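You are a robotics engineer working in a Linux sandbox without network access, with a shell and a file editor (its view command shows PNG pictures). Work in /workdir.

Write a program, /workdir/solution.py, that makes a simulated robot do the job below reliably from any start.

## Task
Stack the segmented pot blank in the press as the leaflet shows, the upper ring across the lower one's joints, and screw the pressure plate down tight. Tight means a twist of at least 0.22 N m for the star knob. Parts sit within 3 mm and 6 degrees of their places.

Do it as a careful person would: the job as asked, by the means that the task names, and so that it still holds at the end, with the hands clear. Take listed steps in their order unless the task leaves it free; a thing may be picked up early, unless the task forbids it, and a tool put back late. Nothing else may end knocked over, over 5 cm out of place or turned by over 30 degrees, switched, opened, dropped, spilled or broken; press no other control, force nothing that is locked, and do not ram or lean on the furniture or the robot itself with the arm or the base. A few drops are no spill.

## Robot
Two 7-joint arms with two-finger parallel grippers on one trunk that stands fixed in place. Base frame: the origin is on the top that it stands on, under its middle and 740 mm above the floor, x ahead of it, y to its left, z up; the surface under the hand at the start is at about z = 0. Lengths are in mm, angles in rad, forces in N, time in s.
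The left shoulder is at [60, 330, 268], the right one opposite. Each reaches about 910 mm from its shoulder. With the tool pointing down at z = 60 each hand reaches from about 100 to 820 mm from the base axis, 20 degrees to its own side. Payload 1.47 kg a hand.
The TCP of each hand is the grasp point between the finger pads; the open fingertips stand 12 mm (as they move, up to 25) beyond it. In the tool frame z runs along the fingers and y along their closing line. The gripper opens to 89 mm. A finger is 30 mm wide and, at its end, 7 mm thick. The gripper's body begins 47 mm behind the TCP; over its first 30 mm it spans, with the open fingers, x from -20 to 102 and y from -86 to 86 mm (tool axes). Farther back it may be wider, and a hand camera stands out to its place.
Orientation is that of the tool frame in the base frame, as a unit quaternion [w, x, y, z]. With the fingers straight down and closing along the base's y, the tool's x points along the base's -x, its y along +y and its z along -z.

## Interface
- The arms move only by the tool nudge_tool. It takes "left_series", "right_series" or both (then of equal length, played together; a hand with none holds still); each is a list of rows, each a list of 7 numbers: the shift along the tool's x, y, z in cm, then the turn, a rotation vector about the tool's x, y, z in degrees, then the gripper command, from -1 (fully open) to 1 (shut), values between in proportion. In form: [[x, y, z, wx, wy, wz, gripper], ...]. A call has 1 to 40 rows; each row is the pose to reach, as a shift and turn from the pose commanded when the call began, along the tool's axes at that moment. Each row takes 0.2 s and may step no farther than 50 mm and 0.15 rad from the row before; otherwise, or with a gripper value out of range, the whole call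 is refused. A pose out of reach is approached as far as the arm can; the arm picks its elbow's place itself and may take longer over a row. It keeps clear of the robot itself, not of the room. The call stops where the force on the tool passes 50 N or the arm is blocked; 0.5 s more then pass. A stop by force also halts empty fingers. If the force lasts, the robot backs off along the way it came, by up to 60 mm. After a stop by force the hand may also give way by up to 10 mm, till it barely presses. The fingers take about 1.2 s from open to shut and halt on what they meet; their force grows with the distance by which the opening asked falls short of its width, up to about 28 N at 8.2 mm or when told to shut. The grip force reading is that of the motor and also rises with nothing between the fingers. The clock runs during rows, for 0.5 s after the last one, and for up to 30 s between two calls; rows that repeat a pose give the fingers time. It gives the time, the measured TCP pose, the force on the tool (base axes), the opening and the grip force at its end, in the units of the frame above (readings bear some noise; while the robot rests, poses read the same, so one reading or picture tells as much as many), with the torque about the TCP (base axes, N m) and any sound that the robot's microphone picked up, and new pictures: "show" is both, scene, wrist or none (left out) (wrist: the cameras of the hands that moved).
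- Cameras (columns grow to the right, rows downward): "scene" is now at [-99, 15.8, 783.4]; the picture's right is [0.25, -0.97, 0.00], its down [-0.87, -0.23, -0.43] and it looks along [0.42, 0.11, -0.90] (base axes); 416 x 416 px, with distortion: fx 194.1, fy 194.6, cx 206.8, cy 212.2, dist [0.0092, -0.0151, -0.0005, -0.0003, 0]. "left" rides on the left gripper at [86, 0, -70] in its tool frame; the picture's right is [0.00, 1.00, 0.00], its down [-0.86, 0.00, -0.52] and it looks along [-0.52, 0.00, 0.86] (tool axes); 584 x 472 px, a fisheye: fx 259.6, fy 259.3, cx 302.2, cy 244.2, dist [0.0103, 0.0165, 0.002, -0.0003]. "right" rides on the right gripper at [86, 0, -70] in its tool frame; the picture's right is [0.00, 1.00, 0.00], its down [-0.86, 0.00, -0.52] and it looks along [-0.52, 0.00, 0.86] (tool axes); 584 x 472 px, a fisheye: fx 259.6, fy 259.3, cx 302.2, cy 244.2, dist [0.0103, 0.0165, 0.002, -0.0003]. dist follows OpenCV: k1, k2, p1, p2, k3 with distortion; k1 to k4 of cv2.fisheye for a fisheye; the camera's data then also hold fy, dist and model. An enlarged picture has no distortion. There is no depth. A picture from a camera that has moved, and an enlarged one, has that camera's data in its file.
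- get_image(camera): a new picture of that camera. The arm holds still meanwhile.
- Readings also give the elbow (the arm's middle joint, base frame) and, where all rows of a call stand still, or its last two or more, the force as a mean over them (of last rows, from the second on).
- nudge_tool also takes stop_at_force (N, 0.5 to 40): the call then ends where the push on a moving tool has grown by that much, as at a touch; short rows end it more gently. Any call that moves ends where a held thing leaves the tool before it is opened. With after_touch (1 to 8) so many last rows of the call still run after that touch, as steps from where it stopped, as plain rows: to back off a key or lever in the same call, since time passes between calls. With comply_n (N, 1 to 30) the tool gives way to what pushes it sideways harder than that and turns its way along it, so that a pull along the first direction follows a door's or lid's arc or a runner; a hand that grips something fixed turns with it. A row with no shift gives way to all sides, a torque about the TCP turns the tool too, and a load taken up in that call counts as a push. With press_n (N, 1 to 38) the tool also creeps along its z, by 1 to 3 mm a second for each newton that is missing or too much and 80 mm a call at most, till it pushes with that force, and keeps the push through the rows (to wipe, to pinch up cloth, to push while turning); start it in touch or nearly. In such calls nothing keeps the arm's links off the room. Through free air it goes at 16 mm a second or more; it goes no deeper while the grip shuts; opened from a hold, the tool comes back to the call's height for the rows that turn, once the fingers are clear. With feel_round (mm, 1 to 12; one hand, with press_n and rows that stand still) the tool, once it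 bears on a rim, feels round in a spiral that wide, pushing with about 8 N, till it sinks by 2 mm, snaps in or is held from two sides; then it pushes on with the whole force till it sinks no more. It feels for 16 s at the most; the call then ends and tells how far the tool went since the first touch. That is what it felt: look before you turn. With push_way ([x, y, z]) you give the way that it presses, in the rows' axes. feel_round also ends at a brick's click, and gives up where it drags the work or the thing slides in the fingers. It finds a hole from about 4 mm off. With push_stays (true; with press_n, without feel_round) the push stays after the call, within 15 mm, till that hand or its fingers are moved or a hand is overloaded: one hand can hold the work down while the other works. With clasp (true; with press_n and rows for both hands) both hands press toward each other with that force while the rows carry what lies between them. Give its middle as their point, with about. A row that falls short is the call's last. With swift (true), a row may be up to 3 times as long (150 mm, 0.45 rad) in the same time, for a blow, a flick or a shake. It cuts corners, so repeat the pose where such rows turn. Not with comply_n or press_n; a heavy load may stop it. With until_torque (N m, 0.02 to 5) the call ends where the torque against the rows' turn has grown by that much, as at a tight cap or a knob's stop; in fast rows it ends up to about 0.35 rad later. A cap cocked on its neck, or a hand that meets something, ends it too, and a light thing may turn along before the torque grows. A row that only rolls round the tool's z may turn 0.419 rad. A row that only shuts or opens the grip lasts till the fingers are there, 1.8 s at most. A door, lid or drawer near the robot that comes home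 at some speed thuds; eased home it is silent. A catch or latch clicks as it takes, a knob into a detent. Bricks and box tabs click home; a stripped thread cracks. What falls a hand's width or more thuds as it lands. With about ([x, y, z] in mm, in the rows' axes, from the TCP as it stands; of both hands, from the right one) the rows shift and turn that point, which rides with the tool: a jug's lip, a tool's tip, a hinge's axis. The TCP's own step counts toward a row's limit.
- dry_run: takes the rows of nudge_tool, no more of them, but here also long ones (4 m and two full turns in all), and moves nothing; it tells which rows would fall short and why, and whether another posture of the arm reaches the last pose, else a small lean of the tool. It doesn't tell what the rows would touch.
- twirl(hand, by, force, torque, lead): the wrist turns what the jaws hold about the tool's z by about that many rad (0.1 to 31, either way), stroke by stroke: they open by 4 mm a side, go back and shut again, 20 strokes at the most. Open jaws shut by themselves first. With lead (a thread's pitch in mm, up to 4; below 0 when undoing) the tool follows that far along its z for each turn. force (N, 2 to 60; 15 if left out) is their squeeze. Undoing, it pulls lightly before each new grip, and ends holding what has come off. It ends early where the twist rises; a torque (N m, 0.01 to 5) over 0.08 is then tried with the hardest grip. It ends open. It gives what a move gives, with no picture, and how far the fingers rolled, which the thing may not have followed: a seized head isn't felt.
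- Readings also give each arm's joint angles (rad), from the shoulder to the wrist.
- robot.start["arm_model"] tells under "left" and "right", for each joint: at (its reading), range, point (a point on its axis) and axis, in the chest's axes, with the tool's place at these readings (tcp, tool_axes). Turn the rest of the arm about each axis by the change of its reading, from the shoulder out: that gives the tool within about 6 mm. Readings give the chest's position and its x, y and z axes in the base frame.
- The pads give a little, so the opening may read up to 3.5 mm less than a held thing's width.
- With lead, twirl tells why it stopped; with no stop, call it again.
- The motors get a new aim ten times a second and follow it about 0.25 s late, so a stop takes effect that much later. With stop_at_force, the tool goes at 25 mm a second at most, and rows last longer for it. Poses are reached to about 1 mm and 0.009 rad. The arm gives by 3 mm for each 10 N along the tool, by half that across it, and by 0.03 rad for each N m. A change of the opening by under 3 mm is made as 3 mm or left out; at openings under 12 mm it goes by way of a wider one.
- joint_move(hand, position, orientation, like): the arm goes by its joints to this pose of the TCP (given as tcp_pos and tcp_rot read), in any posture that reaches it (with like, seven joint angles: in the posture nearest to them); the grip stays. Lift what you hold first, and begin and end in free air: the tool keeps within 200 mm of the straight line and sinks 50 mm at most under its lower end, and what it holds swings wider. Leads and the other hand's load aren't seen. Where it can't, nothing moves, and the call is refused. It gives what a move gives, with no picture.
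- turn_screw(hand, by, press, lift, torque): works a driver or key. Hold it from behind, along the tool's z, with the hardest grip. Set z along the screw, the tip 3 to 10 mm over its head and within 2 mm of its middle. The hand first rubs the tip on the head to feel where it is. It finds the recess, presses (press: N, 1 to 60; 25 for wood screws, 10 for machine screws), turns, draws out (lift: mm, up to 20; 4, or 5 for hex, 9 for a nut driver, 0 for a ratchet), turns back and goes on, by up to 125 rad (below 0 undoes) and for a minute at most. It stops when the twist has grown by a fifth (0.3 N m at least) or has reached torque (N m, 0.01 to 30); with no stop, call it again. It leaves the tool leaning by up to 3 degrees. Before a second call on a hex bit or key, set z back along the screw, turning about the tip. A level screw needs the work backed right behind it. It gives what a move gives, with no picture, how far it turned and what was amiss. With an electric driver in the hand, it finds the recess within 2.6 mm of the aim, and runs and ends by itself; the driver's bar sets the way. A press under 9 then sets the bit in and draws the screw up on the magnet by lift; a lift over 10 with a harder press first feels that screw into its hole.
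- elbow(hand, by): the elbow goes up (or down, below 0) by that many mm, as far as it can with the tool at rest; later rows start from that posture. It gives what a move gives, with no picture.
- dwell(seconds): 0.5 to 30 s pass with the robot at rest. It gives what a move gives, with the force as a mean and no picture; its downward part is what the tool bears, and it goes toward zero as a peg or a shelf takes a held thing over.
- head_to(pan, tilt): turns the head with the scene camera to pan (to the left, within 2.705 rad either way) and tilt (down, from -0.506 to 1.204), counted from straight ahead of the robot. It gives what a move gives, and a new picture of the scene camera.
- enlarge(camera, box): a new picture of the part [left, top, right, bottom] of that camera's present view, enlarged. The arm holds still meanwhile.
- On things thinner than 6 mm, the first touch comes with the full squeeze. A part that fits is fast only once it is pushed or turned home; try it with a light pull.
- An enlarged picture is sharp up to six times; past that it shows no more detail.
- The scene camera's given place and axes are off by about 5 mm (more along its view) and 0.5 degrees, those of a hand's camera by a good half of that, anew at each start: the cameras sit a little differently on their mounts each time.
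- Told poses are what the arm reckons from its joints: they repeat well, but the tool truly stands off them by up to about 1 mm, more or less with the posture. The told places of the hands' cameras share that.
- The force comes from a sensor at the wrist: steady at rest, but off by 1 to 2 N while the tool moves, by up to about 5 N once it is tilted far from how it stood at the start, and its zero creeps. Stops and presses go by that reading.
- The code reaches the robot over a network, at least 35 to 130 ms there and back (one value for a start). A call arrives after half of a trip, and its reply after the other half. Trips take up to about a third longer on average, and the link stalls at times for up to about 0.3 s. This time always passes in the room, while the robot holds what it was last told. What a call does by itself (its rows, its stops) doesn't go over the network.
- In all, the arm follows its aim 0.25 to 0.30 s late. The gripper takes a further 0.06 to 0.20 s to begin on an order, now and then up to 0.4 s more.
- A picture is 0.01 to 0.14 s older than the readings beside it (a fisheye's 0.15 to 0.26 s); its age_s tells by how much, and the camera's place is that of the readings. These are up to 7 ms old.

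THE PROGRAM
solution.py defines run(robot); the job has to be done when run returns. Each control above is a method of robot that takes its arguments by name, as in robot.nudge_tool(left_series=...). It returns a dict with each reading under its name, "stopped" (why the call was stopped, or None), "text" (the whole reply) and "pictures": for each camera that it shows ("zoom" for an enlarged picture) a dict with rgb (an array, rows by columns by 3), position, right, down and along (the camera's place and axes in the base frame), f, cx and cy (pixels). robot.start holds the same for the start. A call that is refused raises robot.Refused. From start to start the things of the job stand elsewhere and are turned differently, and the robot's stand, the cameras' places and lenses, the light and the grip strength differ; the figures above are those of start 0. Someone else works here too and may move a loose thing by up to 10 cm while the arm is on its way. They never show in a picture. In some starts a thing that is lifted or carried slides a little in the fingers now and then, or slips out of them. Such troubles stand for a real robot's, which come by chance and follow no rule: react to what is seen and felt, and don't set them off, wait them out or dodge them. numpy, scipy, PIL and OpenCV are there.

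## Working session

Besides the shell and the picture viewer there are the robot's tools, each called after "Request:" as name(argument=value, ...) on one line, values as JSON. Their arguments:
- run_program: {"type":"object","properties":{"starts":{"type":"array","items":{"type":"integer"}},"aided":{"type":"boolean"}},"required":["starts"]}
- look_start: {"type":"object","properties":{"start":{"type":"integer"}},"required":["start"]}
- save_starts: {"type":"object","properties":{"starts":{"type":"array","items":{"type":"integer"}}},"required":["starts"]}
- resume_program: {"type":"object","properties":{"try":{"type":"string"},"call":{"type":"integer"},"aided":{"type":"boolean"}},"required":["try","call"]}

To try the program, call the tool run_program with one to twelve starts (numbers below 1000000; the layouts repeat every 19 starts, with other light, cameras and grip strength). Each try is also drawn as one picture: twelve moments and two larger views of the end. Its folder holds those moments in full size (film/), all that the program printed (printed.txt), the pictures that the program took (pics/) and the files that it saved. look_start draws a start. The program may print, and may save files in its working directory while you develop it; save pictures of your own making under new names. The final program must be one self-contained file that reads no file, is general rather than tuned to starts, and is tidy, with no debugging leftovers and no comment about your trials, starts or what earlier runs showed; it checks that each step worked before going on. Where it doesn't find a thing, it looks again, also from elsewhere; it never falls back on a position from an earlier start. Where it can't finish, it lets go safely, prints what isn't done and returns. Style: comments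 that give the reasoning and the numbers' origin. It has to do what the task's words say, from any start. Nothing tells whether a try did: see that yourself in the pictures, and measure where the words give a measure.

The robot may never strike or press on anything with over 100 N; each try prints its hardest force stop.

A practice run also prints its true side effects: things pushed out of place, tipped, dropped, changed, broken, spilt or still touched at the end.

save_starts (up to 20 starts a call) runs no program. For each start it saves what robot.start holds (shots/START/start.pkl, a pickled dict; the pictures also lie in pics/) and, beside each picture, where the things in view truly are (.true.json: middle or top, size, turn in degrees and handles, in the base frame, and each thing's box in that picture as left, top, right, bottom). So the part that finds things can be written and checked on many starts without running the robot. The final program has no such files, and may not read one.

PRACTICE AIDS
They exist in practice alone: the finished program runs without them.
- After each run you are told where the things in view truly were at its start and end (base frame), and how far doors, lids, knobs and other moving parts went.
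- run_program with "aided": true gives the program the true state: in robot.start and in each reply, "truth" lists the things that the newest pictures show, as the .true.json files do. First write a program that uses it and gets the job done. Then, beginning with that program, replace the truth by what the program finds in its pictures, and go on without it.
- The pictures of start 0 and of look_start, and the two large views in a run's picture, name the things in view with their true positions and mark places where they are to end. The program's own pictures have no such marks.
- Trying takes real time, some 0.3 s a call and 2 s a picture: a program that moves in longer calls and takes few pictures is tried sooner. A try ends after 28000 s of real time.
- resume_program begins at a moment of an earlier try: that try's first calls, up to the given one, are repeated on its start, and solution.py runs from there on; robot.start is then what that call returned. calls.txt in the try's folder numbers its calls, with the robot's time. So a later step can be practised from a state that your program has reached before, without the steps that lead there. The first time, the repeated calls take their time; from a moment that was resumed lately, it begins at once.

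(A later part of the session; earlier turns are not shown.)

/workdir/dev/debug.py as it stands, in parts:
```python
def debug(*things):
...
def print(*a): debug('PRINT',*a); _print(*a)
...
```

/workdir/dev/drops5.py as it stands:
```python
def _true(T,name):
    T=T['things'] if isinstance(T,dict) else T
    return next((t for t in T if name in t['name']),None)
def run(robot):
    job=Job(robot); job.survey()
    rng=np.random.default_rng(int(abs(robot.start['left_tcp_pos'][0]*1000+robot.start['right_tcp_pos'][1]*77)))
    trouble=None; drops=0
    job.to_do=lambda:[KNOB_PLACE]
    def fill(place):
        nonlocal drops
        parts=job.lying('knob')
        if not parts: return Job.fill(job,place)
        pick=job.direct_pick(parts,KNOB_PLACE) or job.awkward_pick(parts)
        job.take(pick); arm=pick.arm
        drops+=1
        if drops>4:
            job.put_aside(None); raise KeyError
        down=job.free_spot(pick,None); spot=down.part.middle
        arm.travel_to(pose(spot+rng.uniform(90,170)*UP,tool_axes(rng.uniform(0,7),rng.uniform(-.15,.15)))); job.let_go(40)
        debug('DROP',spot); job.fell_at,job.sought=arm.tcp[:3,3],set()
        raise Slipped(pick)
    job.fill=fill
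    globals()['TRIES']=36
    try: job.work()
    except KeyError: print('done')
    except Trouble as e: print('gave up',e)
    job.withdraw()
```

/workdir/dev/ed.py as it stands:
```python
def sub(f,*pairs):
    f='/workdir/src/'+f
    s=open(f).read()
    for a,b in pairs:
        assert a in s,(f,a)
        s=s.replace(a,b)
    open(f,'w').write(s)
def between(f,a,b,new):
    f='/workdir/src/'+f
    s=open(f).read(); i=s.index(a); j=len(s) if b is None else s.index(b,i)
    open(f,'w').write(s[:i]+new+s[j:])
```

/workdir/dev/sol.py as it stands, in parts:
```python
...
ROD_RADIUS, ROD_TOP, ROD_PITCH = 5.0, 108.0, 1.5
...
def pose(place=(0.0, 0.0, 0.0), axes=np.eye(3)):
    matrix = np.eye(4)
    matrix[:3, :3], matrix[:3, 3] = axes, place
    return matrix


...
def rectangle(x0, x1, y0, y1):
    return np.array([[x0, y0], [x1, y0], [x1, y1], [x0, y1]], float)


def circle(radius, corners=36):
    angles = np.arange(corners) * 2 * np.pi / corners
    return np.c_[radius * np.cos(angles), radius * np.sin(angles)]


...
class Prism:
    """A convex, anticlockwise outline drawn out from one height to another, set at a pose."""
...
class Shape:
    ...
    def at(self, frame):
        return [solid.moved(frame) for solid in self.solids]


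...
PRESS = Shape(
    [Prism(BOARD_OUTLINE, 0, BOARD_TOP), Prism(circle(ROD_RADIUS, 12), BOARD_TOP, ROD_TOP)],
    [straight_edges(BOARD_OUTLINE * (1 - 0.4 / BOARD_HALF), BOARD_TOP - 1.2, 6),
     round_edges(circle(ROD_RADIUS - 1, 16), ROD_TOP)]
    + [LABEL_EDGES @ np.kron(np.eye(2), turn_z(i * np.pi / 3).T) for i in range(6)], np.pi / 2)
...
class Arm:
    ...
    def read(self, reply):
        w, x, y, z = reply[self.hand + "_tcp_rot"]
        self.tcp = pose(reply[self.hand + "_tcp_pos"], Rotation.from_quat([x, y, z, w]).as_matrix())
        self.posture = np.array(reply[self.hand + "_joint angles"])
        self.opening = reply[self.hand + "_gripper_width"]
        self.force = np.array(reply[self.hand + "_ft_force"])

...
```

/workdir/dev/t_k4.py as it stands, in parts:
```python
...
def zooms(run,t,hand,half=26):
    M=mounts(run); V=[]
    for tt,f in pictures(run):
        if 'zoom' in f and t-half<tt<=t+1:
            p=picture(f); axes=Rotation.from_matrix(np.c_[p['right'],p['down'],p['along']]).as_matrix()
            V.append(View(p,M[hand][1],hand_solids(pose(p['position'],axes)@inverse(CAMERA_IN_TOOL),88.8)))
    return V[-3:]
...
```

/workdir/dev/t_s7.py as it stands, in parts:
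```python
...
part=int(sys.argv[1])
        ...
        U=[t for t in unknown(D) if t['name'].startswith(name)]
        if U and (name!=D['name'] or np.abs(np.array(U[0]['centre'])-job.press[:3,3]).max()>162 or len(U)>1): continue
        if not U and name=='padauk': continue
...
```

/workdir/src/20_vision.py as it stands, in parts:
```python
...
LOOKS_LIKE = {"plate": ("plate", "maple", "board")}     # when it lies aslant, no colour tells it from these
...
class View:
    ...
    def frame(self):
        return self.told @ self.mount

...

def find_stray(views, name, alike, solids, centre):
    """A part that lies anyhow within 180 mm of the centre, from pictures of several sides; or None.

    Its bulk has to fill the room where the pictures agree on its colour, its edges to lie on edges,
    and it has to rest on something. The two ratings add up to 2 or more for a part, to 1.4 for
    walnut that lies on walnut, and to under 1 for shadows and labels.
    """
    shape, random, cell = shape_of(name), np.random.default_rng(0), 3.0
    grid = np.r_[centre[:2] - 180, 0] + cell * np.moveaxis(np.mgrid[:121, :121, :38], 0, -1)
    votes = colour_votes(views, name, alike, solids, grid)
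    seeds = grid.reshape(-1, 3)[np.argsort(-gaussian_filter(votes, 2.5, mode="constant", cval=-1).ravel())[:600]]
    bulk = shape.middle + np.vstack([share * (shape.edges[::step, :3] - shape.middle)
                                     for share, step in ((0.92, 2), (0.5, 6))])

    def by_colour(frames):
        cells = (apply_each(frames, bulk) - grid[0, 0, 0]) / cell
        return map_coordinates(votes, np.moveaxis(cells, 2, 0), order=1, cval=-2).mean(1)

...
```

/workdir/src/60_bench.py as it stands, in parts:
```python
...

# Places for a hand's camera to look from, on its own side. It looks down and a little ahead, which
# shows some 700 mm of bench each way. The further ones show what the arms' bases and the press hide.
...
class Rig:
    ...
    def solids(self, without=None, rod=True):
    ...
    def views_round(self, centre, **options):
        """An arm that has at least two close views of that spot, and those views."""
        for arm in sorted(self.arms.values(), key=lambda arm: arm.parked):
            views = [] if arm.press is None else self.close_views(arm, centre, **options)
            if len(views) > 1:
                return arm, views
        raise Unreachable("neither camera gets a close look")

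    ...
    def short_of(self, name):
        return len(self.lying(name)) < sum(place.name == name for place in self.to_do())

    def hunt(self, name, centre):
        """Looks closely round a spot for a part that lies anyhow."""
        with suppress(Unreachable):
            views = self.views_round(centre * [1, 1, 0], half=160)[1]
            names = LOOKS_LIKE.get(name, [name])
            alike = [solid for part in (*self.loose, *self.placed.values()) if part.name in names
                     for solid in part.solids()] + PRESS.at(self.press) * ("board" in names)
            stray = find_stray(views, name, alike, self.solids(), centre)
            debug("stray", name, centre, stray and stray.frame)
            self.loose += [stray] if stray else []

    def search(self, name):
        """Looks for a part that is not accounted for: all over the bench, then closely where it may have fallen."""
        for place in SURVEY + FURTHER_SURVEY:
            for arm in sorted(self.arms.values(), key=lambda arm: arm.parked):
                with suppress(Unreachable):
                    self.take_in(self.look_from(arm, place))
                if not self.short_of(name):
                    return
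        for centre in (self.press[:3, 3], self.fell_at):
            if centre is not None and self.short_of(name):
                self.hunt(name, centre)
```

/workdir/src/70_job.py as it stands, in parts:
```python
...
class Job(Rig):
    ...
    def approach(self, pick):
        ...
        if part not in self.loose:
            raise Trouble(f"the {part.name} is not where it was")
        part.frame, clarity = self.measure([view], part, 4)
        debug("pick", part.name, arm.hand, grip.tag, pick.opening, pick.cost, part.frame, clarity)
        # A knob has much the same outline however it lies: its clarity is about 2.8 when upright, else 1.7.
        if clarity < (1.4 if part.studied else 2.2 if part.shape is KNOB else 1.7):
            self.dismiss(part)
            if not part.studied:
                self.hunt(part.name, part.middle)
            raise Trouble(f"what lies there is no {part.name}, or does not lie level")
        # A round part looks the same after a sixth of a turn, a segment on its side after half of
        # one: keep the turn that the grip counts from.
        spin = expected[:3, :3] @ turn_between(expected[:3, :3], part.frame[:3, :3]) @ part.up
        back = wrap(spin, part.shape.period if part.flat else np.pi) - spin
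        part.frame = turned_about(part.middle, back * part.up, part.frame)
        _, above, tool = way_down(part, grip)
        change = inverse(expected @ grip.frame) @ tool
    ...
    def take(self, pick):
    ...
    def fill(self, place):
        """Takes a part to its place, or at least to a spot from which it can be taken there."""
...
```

View /tmp/m.png

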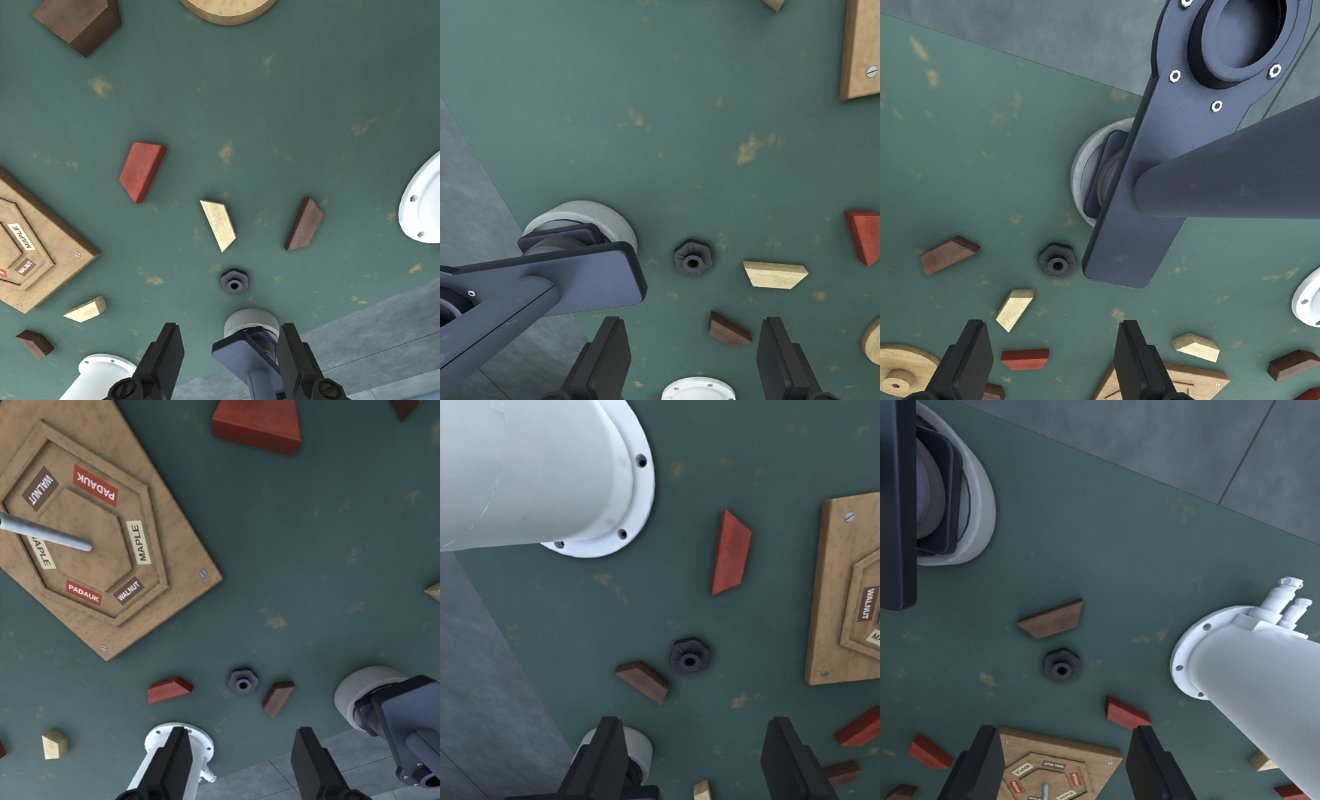

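```bash
cd /workdir && python - <<'E'
import sys; sys.path.insert(0,'dev')
from ed import *
sub('20_vision.py',("def find_stray(views, name, alike, solids, centre):","def find_stray(views, name, alike, solids, centre, reach):"),
("A part that lies anyhow within 180 mm of the centre,","A part that lies anyhow within reach of the centre,"),
("    grid = np.r_[centre[:2] - 180, 0] + cell * np.moveaxis(np.mgrid[:121, :121, :38], 0, -1)\n",
 "    grid = np.moveaxis(np.mgrid[-reach:reach:cell, -reach:reach:cell, :ROD_TOP + 5:cell], 0, -1) + centre\n"))
between('60_bench.py','    def hunt(self','    def search(self','''    def hunt(self, name, spot, reach):
        """Looks closely round a spot for a part that lies anyhow."""
        centre, names = spot * [1, 1, 0], LOOKS_LIKE.get(name, [name])
        alike = [solid for part in (*self.loose, *self.placed.values()) if part.name in names
                 for solid in part.solids()] + PRESS.at(self.press) * ("board" in names)
        with suppress(Unreachable):
            views = self.views_round(centre, half=reach - 20)[1]
            stray = find_stray(views, name, alike, self.solids() + GREY_THINGS, centre, reach)
            debug("stray", name, centre, stray and stray.frame)
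            self.loose += [stray] if stray else []

''')
sub('60_bench.py',('''        for centre in (self.press[:3, 3], self.fell_at):
            if centre is not None and self.short_of(name):
                self.hunt(name, centre)
''','''        for spot in (self.press[:3, 3], self.fell_at):
            if spot is not None and self.short_of(name):
                self.hunt(name, spot, 180)
'''),
('''# Places for a hand's camera''','''# What has the knob's colour: the floor behind the bench's near edge, the mast's foot, the arms' feet.
GREY_THINGS = [Prism(rectangle(-1500, -60, -1500, 1500), 0, 120), Prism(rectangle(-150, 65, -65, 65), 0, 120),
               *(Prism(circle(68, 12), 0, 200, pose((60, y, 0))) for y in (-330, 330))]

# Places for a hand's camera'''))
sub('70_job.py',("self.hunt(part.name, part.middle)","self.hunt(part.name, part.middle, 110)"))
s=open('dev/drops5.py').read()
s=s.replace("        job.take(pick); arm","        if not pick: return Job.fill(job,place)\n        job.take(pick); arm")
open('dev/drops5.py','w').write(s)
E
dev/build.sh; cat > /tmp/t.py <<'E'
import sys; sys.path.insert(0,'/workdir/dev')
from t_k4 import *
for V,c in ((zooms('runs/026_start5',223,'right',12),(111,-37,0)),(zooms('runs/026_start18',468,'right',14),(128,153,0)),(zooms('runs/026_start5',390,'right',14),(150,40,0))):
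  for r in (110,180):
    p=find_stray(V,'knob',[],GREY_THINGS,np.array(c,float),r); print(len(V),p and (p.middle,p.frame[2,2]))
E
python /tmp/t.py; sed -i 's/job.press\[:3,3\])$/job.press[:3,3],180)/' dev/t_s7.py; python dev/t_s7.py 1; dev/build.sh dev/debug.py dev/drops3.py
```

```text
POS walnut runs/022_start3_737 z 52 1.47 col 0.26 edge 1.21 err [ 1.  -0.1 -0.9] yaw -2 tilt 87/90 5
POS walnut runs/022_start12_1006 z 51 1.78 col 0.38 edge 1.40 err [ 1.3 -0.1 -0.3] yaw -0 tilt 1/0 13
POS padauk start0/drop2 z 45.0 2.09 col 0.74 edge 1.35 err [-0.3 -0.7 -1.4] yaw 0 tilt 83/81 10
POS maple start1/drop1 z 11.0 3.07 col 0.86 edge 2.22 err [-0.  -0.1 -0.3] yaw 0 tilt 3/0 7
POS padauk start13/drop0 z 34.0 2.36 col 0.87 edge 1.49 err [ 0.2 -0.4 -1.9] yaw 0 tilt 90/90 7
POS walnut start13/drop2 z 34.0 2.14 col 0.79 edge 1.35 err [-0.2  1.5 -1.8] yaw -0 tilt 89/90 6
POS maple start3/drop0 z 45.0 2.25 col 0.45 edge 1.80 err [-0.2  0.2 -1.1] yaw 0 tilt 56/58 9
POS padauk start3/drop2 z 11.0 2.43 col 0.73 edge 1.70 err [ 0.  -0.1 -0.4] yaw 1 tilt 1/0 11
POS maple start5/drop2 z 11.0 2.91 col 0.88 edge 2.03 err [-1.1  1.2 -0.4] yaw 1 tilt 1/0 10
POS maple start7/drop1 z 34.0 2.25 col 0.74 edge 1.51 err [ 1.2 -0.2 -0.7] yaw 0 tilt 89/90 7
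POS maple start8/drop1 z 11.0 3.02 col 0.66 edge 2.37 err [ 0.2  0.3 -0.4] yaw -0 tilt 2/0 12
POS walnut start9/drop0 z 12.0 2.25 col 0.82 edge 1.43 err [ 0.3  1.2 -0.3] yaw 0 tilt 87/90 9
POS maple start9/drop2 z 12.0 2.23 col 0.73 edge 1.49 err [ 2.8 -1.8 -0.2] yaw -1 tilt 4/90 13Traceback (most recent call last):
  File "/tmp/t.py", line 5, in <module>
    p=find_stray(V,'knob',[],GREY_THINGS,np.array(c,float),r); print(len(V),p and (p.middle,p.frame[2,2]))
  File "/workdir/dev/sol.py", line 647, in find_stray
    gap = abs(min(outline[:, 2].min(), *(solid.distance(outline).min() for solid in bearers)))
              ~~~^^^^^^^^^^^^^^^^^^^^^^^^^^^^^^^^^^^^^^^^^^^^^^^^^^^^^^^^^^^^^^^^^^^^^^^^^^^^
TypeError: 'numpy.float64' object is not iterable
```

```bash
cd /workdir && ls dev src && wc -l src/*.py && cat dev/build.sh && cat dev/drops3.py && cat /tmp/t.py
```

```text
dev:
base.py
build.sh
data.py
debug.py
drops.py
drops2.py
drops3.py
drops4.py
drops5.py
ed.py
fitlib.py
lay.py
m.png
meas1.py
meas2.py
mkresume.py
mont.py
presses.pkl
replay.py
resume.py
show.sh
sol.py
src_019
src_022
src_024
stats.py
t_balls.py
t_calib.py
t_calib2.py
t_detect.py
t_drop.py
t_dry.py
t_dry2.py
t_h1.py
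t_hold.py
t_hold2.py
t_k1.py
t_k2.py
t_k3.py
t_k4.py
t_k5.py
t_knob.py
t_locate.py
t_plan.py
t_plan2.py
t_ref.py
t_ref2.py
t_rod.py
t_s5.py
t_s6.py
t_s7.py
t_stray.py
t_stray2.py
t_stray3.py
t_stray4.py
t_survey.py
t_true18.py
t_wall.py
t_wall2.py
x0.pkl

src:
10_geometry.py
15_shapes.py
20_vision.py
30_arm.py
40_motion.py
50_plan.py
60_bench.py
70_job.py
   172 src/10_geometry.py
   123 src/15_shapes.py
   429 src/20_vision.py
   133 src/30_arm.py
   253 src/40_motion.py
   179 src/50_plan.py
   201 src/60_bench.py
   487 src/70_job.py
  1977 total
#!/bin/bash
# build.sh [extra files appended]
cd /workdir
python - "$@" <<'PY'
import sys,glob
parts=[open(f).read().strip('\n') for f in sorted(glob.glob('src/[0-9]*.py'))]
text='\n\n\n'.join(parts)+'\n'
open('dev/sol.py','w').write(text)
text+=''.join('\n\n'+open(f).read() for f in sys.argv[1:])
compile(text,'solution.py','exec')
open('solution.py','w').write(text)
PY
DROPS={}
def _dropper(seat):
  def _dropping(self,place):
    rng=DROPS.setdefault('rng',np.random.default_rng(int(abs(self.press[0,3]*1000+self.press[1,3]*777))))
    if place in DROPS: return seat(self,place)
    DROPS[place]=1; pick=self.held; arm=pick.arm
    r=rng.uniform(40,170); a=azimuth(arm.tcp[:3,3]-self.press[:3,3])
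    for _ in range(20):
        spot=self.press[:3,3]+r*heading(a)+185*UP
        try: arm.travel_to(pose(spot,tool_axes(rng.uniform(0,7),rng.uniform(-.1,.1)))); break
        except Unreachable: a+=.3
    debug('DROP',r,place.title)
    self.let_go(30)
    self.fell_at,self.sought=arm.tcp[:3,3],set()
    raise Slipped(pick)
  return _dropping
Job.seat_plate=_dropper(Job.seat_plate)
Job.seat_knob=_dropper(Job.seat_knob)
import sys; sys.path.insert(0,'/workdir/dev')
from t_k4 import *
for V,c in ((zooms('runs/026_start5',223,'right',12),(111,-37,0)),(zooms('runs/026_start18',468,'right',14),(128,153,0)),(zooms('runs/026_start5',390,'right',14),(150,40,0))):
  for r in (110,180):
    p=find_stray(V,'knob',[],GREY_THINGS,np.array(c,float),r); print(len(V),p and (p.middle,p.frame[2,2]))
```

```bash
cd /workdir && cat src/10_geometry.py src/15_shapes.py
```

```text
"""Stacks the segmented pot blank in the press and screws the pressure plate down.

Lengths are in mm, angles in rad, forces in N, all in the base frame unless said otherwise.
"""
from contextlib import suppress
from functools import cached_property
from itertools import product, zip_longest

import cv2
import numpy as np
from scipy.ndimage import gaussian_filter, map_coordinates
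from scipy.spatial.transform import Rotation

# ------------------------------------------------------------------------------------------------
# The kit, as measured in close pictures from several sides
# ------------------------------------------------------------------------------------------------
SEG_LENGTH, SEG_WIDTH, SEG_HEIGHT = 71.0, 24.0, 22.0
RING_RADIUS = 50.0                      # from the rod to a segment's middle, and to a label's
LABEL_SIZE = (14.0, 36.0)
BOARD_HALF, BOARD_TOP = 95.0, 18.0
FENCE_HEIGHT = 4.0                      # the sloped walls of the channel that takes the lower ring
ROD_RADIUS, ROD_TOP, ROD_PITCH = 5.0, 108.0, 1.5
PLATE_RADIUS, PLATE_THICK, HUB_RADIUS, HUB_TOP, PLATE_BORE = 66.0, 12.0, 20.0, 32.0, 5.4
KNOB_HEIGHT, KNOB_WIDTH, BOSS_RADIUS, BOSS_HEIGHT = 24.0, 44.0, 11.0, 12.0
LEAFLET_HALF, LEAFLET_DEPTH, LEAFLET_TOP, LEAFLET_LEAN = 210.0, 193.0, 265.0, 0.47

# The leaflet: pairs go in this order on their labels, then in the same order on top, where each
# wood lies 30 degrees anticlockwise (from above) of its lower self, across a joint.
WOODS = ("walnut", "maple", "padauk")
UPPER_TURN = np.radians(30)

HANDS = ("left", "right")
UP = np.array([0.0, 0.0, 1.0])


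class Trouble(Exception):
    """A step went wrong; it may be tried again."""


class Slipped(Trouble):
    def __init__(self, pick):
        super().__init__(f"the {pick.part.name} slipped out of the fingers")
        self.pick = pick


class Unreachable(Trouble):
    """An arm could not get to a pose; another grip or the other arm may do."""


# ------------------------------------------------------------------------------------------------
# Geometry
# ------------------------------------------------------------------------------------------------
def turn(vector):
    return Rotation.from_rotvec(vector).as_matrix()


def turn_z(angle):
    return turn([0.0, 0.0, angle])


def turn_between(a, b):
    """The rotation vector that takes the axes a to the axes b, given along a."""
    return Rotation.from_matrix(a.T @ b).as_rotvec()


def wrap(angle, period=2 * np.pi):
    return (angle + period / 2) % period - period / 2


def heading(angle):
    return np.array([np.cos(angle), np.sin(angle), 0.0])


def azimuth(vector):
    return np.arctan2(vector[1], vector[0])


def norm(vectors):
    return np.linalg.norm(vectors, axis=-1)


def unit(vectors):
    return vectors / (norm(vectors)[..., None] + 1e-12)


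def pose(place=(0.0, 0.0, 0.0), axes=np.eye(3)):
    matrix = np.eye(4)
    matrix[:3, :3], matrix[:3, 3] = axes, place
    return matrix


def poses(moves):
    """Many poses, from rows of a shift and a rotation vector."""
    matrices = np.tile(np.eye(4), (len(moves), 1, 1))
    matrices[:, :3, :3], matrices[:, :3, 3] = turn(moves[:, 3:]), moves[:, :3]
    return matrices


def level_pose(x, y, z, yaw):
    return pose((x, y, z), turn_z(yaw))


def shifted(matrix, by):
    return pose(by) @ matrix


def inverse(matrix):
    return np.linalg.inv(matrix)


def turned_about(point, vector, matrix):
    return pose(point, turn(vector)) @ shifted(matrix, -point)


def apply(matrix, points):
    return np.asarray(points, float) @ matrix[:3, :3].T + matrix[:3, 3]


def apply_each(matrices, points):
    return points @ np.swapaxes(matrices[:, :3, :3], 1, 2) + matrices[:, None, :3, 3]


def tool_axes(camera_side, lean=0.0):
    """Fingers down, the camera towards that azimuth, the body leaning to the camera's side."""
    return turn_z(camera_side) @ np.diag([1.0, -1.0, -1.0]) @ turn([0.0, -lean, 0.0])


def rectangle(x0, x1, y0, y1):
    return np.array([[x0, y0], [x1, y0], [x1, y1], [x0, y1]], float)


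def circle(radius, corners=36):
    angles = np.arange(corners) * 2 * np.pi / corners
    return np.c_[radius * np.cos(angles), radius * np.sin(angles)]


def at_height(outline, z):
    return np.c_[outline, np.full(len(outline), z)]


class Prism:
    """A convex, anticlockwise outline drawn out from one height to another, set at a pose."""

    def __init__(self, outline, bottom, top, frame=np.eye(4)):
        self.outline, self.bottom, self.top, self.frame = outline, bottom, top, frame
        sides = np.roll(outline, -1, axis=0) - outline
        normals = unit(np.c_[sides[:, 1], -sides[:, 0]])
        self.normals = np.vstack([at_height(normals, 0.0), UP, -UP])
        self.offsets = np.r_[(normals * outline).sum(1), top, -bottom]

    def moved(self, frame):
        return Prism(self.outline, self.bottom, self.top, frame @ self.frame)

    def corners(self):
        return apply(self.frame, np.vstack([at_height(self.outline, z) for z in (self.bottom, self.top)]))

    def distance(self, points):
        """Distance from the nearest face's plane: exact over a face, too small past an edge."""
        return (apply(inverse(self.frame), points) @ self.normals.T - self.offsets).max(-1)

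    def hides(self, eye, points, shrink):
        """Whether the lines of sight from the eye to the points pass through the shrunk prism."""
        back = inverse(self.frame)
        eye, points = apply(back, eye), apply(back, points)
        rates = (points - eye) @ self.normals.T
        rates[np.abs(rates) < 1e-9] = 1e-9
        crossings = (self.offsets - shrink - self.normals @ eye) / rates
        enter = np.where(rates < 0, crossings, 0.0).max(1)
        leave = np.where(rates > 0, crossings, 1.0).min(1)
        return np.maximum(enter, 0.0) < np.minimum(leave, 1.0)


# ------------------------------------------------------------------------------------------------
# The shapes of the things
# ------------------------------------------------------------------------------------------------
BEVEL = 0.8     # the wood's edges are eased: its outline shows this far from the top and the bottom


def straight_edges(outline, z, spacing):
    """Rows of a point and a direction along the outline's sides, sparing the corners."""
    corners = at_height(outline, z)
    rows = []
    for a, b in zip(corners, np.roll(corners, -1, axis=0)):
        length = norm(b - a)
        steps = np.linspace(2.5, length - 2.5, int(length / spacing) + 1)
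        rows.append(np.c_[a + steps[:, None] * unit(b - a), np.tile(unit(b - a), (len(steps), 1))])
    return np.vstack(rows)


def round_edges(outline, z):
    return np.c_[at_height(outline, z), at_height(unit(np.roll(outline, -1, 0) - np.roll(outline, 1, 0)), 0.0)]


def six_lobes(radius, swing, corners):
    return circle(1.0, corners) * (radius + swing * np.cos(np.arange(corners) * 12 * np.pi / corners))[:, None]


class Shape:
    """A thing in its own frame: its bulk, its clear edges, and the turn after which it repeats."""

    def __init__(self, solids, edges, period, rests=(np.eye(4),)):
        self.solids, self.edges, self.period, self.rests = solids, np.vstack(edges), period, rests
        self.middle = UP * solids[-1].top / 2

    def at(self, frame):
        return [solid.moved(frame) for solid in self.solids]


# A segment lies along its x with the long side towards -y. One that fell may rest on a side.
SHORT_HALF = SEG_LENGTH / 2 - SEG_WIDTH * np.tan(np.pi / 6)
TRAPEZOID = np.array([[-SEG_LENGTH / 2, -SEG_WIDTH / 2], [SEG_LENGTH / 2, -SEG_WIDTH / 2],
                      [SHORT_HALF, SEG_WIDTH / 2], [-SHORT_HALF, SEG_WIDTH / 2]])
SEGMENT = Shape(
    [Prism(TRAPEZOID, 0, SEG_HEIGHT)],
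    [straight_edges(TRAPEZOID, z, 2.5) for z in (BEVEL, SEG_HEIGHT - BEVEL)], 2 * np.pi,
    [np.eye(4)] + [pose((0, side * SEG_HEIGHT / 2, SEG_WIDTH / 2), turn([side * np.pi / 2, 0, 0])) for side in (1, -1)])

PLATE = Shape(
    [Prism(circle(PLATE_RADIUS), 0, PLATE_THICK), Prism(circle(HUB_RADIUS, 24), PLATE_THICK, HUB_TOP)],
    [round_edges(circle(PLATE_RADIUS, 72), z) for z in (BEVEL, PLATE_THICK - BEVEL)]
    + [round_edges(circle(HUB_RADIUS, 36), HUB_TOP - BEVEL), round_edges(circle(PLATE_BORE, 18), HUB_TOP)], 0.01)

# The knob is a star with a chamfer of 2 mm, on a round boss. Its dark bore is its clearest mark.
KNOB = Shape(
    [Prism(circle(23, 6), BOSS_HEIGHT, KNOB_HEIGHT - 2), Prism(circle(BOSS_RADIUS, 12), 0, BOSS_HEIGHT),
     Prism(circle(21, 6), KNOB_HEIGHT - 2, KNOB_HEIGHT)],
    [round_edges(six_lobes(21.9, 1.15, 48), z) for z in (BOSS_HEIGHT, KNOB_HEIGHT - 2)]
    + [round_edges(six_lobes(5.8, 0.3, 24), KNOB_HEIGHT)]
    + [round_edges(circle(radius, 24), 0) for radius in (5.5, BOSS_RADIUS)], np.pi / 3)

# The press's frame lies on the bench under the rod, with x towards a walnut label.
BOARD_OUTLINE = rectangle(-BOARD_HALF, BOARD_HALF, -BOARD_HALF, BOARD_HALF)
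LABEL_EDGES = straight_edges(rectangle(-0.5, 0.5, -0.5, 0.5) * LABEL_SIZE + [RING_RADIUS, 0], BOARD_TOP, 6)
PRESS = Shape(
    [Prism(BOARD_OUTLINE, 0, BOARD_TOP), Prism(circle(ROD_RADIUS, 12), BOARD_TOP, ROD_TOP)],
    [straight_edges(BOARD_OUTLINE * (1 - 0.4 / BOARD_HALF), BOARD_TOP - 1.2, 6),
     round_edges(circle(ROD_RADIUS - 1, 16), ROD_TOP)]
    + [LABEL_EDGES @ np.kron(np.eye(2), turn_z(i * np.pi / 3).T) for i in range(6)], np.pi / 2)

# The leaflet is a tent of card; its frame lies at the middle of the front foot, with x to the back.
SIDEWAYS = pose(axes=np.array([[0, 0, 1], [1, 0, 0], [0, 1, 0]]))       # draws an outline in y and z out along x
LEAFLET = Prism(np.array([[-LEAFLET_DEPTH, 0], [0, 0], [-LEAFLET_TOP * np.tan(LEAFLET_LEAN), LEAFLET_TOP],
                          [-LEAFLET_DEPTH, LEAFLET_TOP]]), -LEAFLET_HALF, LEAFLET_HALF,
                pose(axes=turn_z(np.pi / 2)) @ SIDEWAYS)


def shape_of(name):
    return {"plate": PLATE, "knob": KNOB}.get(name, SEGMENT)


class Part:
    """A loose part: its name (a wood, plate or knob), where it was last seen, and how well."""

    def __init__(self, name, frame, doubt=0.0, studied=False):
        self.name, self.frame, self.doubt, self.shape = name, frame, doubt, shape_of(name)
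        self.studied = studied      # whether close pictures from several sides tell how it lies
        self.failed = set()         # the ways to take it that came to nothing where it now lies

    @property
    def middle(self):
        return apply(self.frame, self.shape.middle)

    @property
    def stray(self):
        """Whether it lies on or against something, aslant or the wrong way up."""
        return self.studied and (self.frame[2, 2] < 0.99 or self.frame[2, 3] > 5)

    @property
    def overturned(self):
        return self.frame[2, 2] < -0.5

    @property
    def flat(self):
        return self.shape is not SEGMENT or self.frame[2, 2] > abs(self.frame[2, 1])

    @property
    def up(self):
        """The way that its uppermost face looks; for a knob on its rim, the way that its top does."""
        axis = self.frame[:3, 2 if self.flat else 1]
        return axis * np.sign(axis[2] + 0.5)

    def levelled(self):
        righting = unit(np.cross(self.up, UP)) * np.arccos(min(self.up[2], 1.0))
        return Part(self.name, turned_about(self.middle, righting, self.frame))

    def solids(self):
        return self.shape.at(self.frame)

    def heights(self):
        return np.concatenate([solid.corners()[:, 2] for solid in self.solids()])

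    def overlaps(self, other):
        """Whether the two would lie in each other, so that they are one thing seen twice."""
        reach = max(PLATE_RADIUS if part.shape is PLATE else SEG_WIDTH for part in (self, other))
        return norm(self.middle - other.middle) < reach - 2
```

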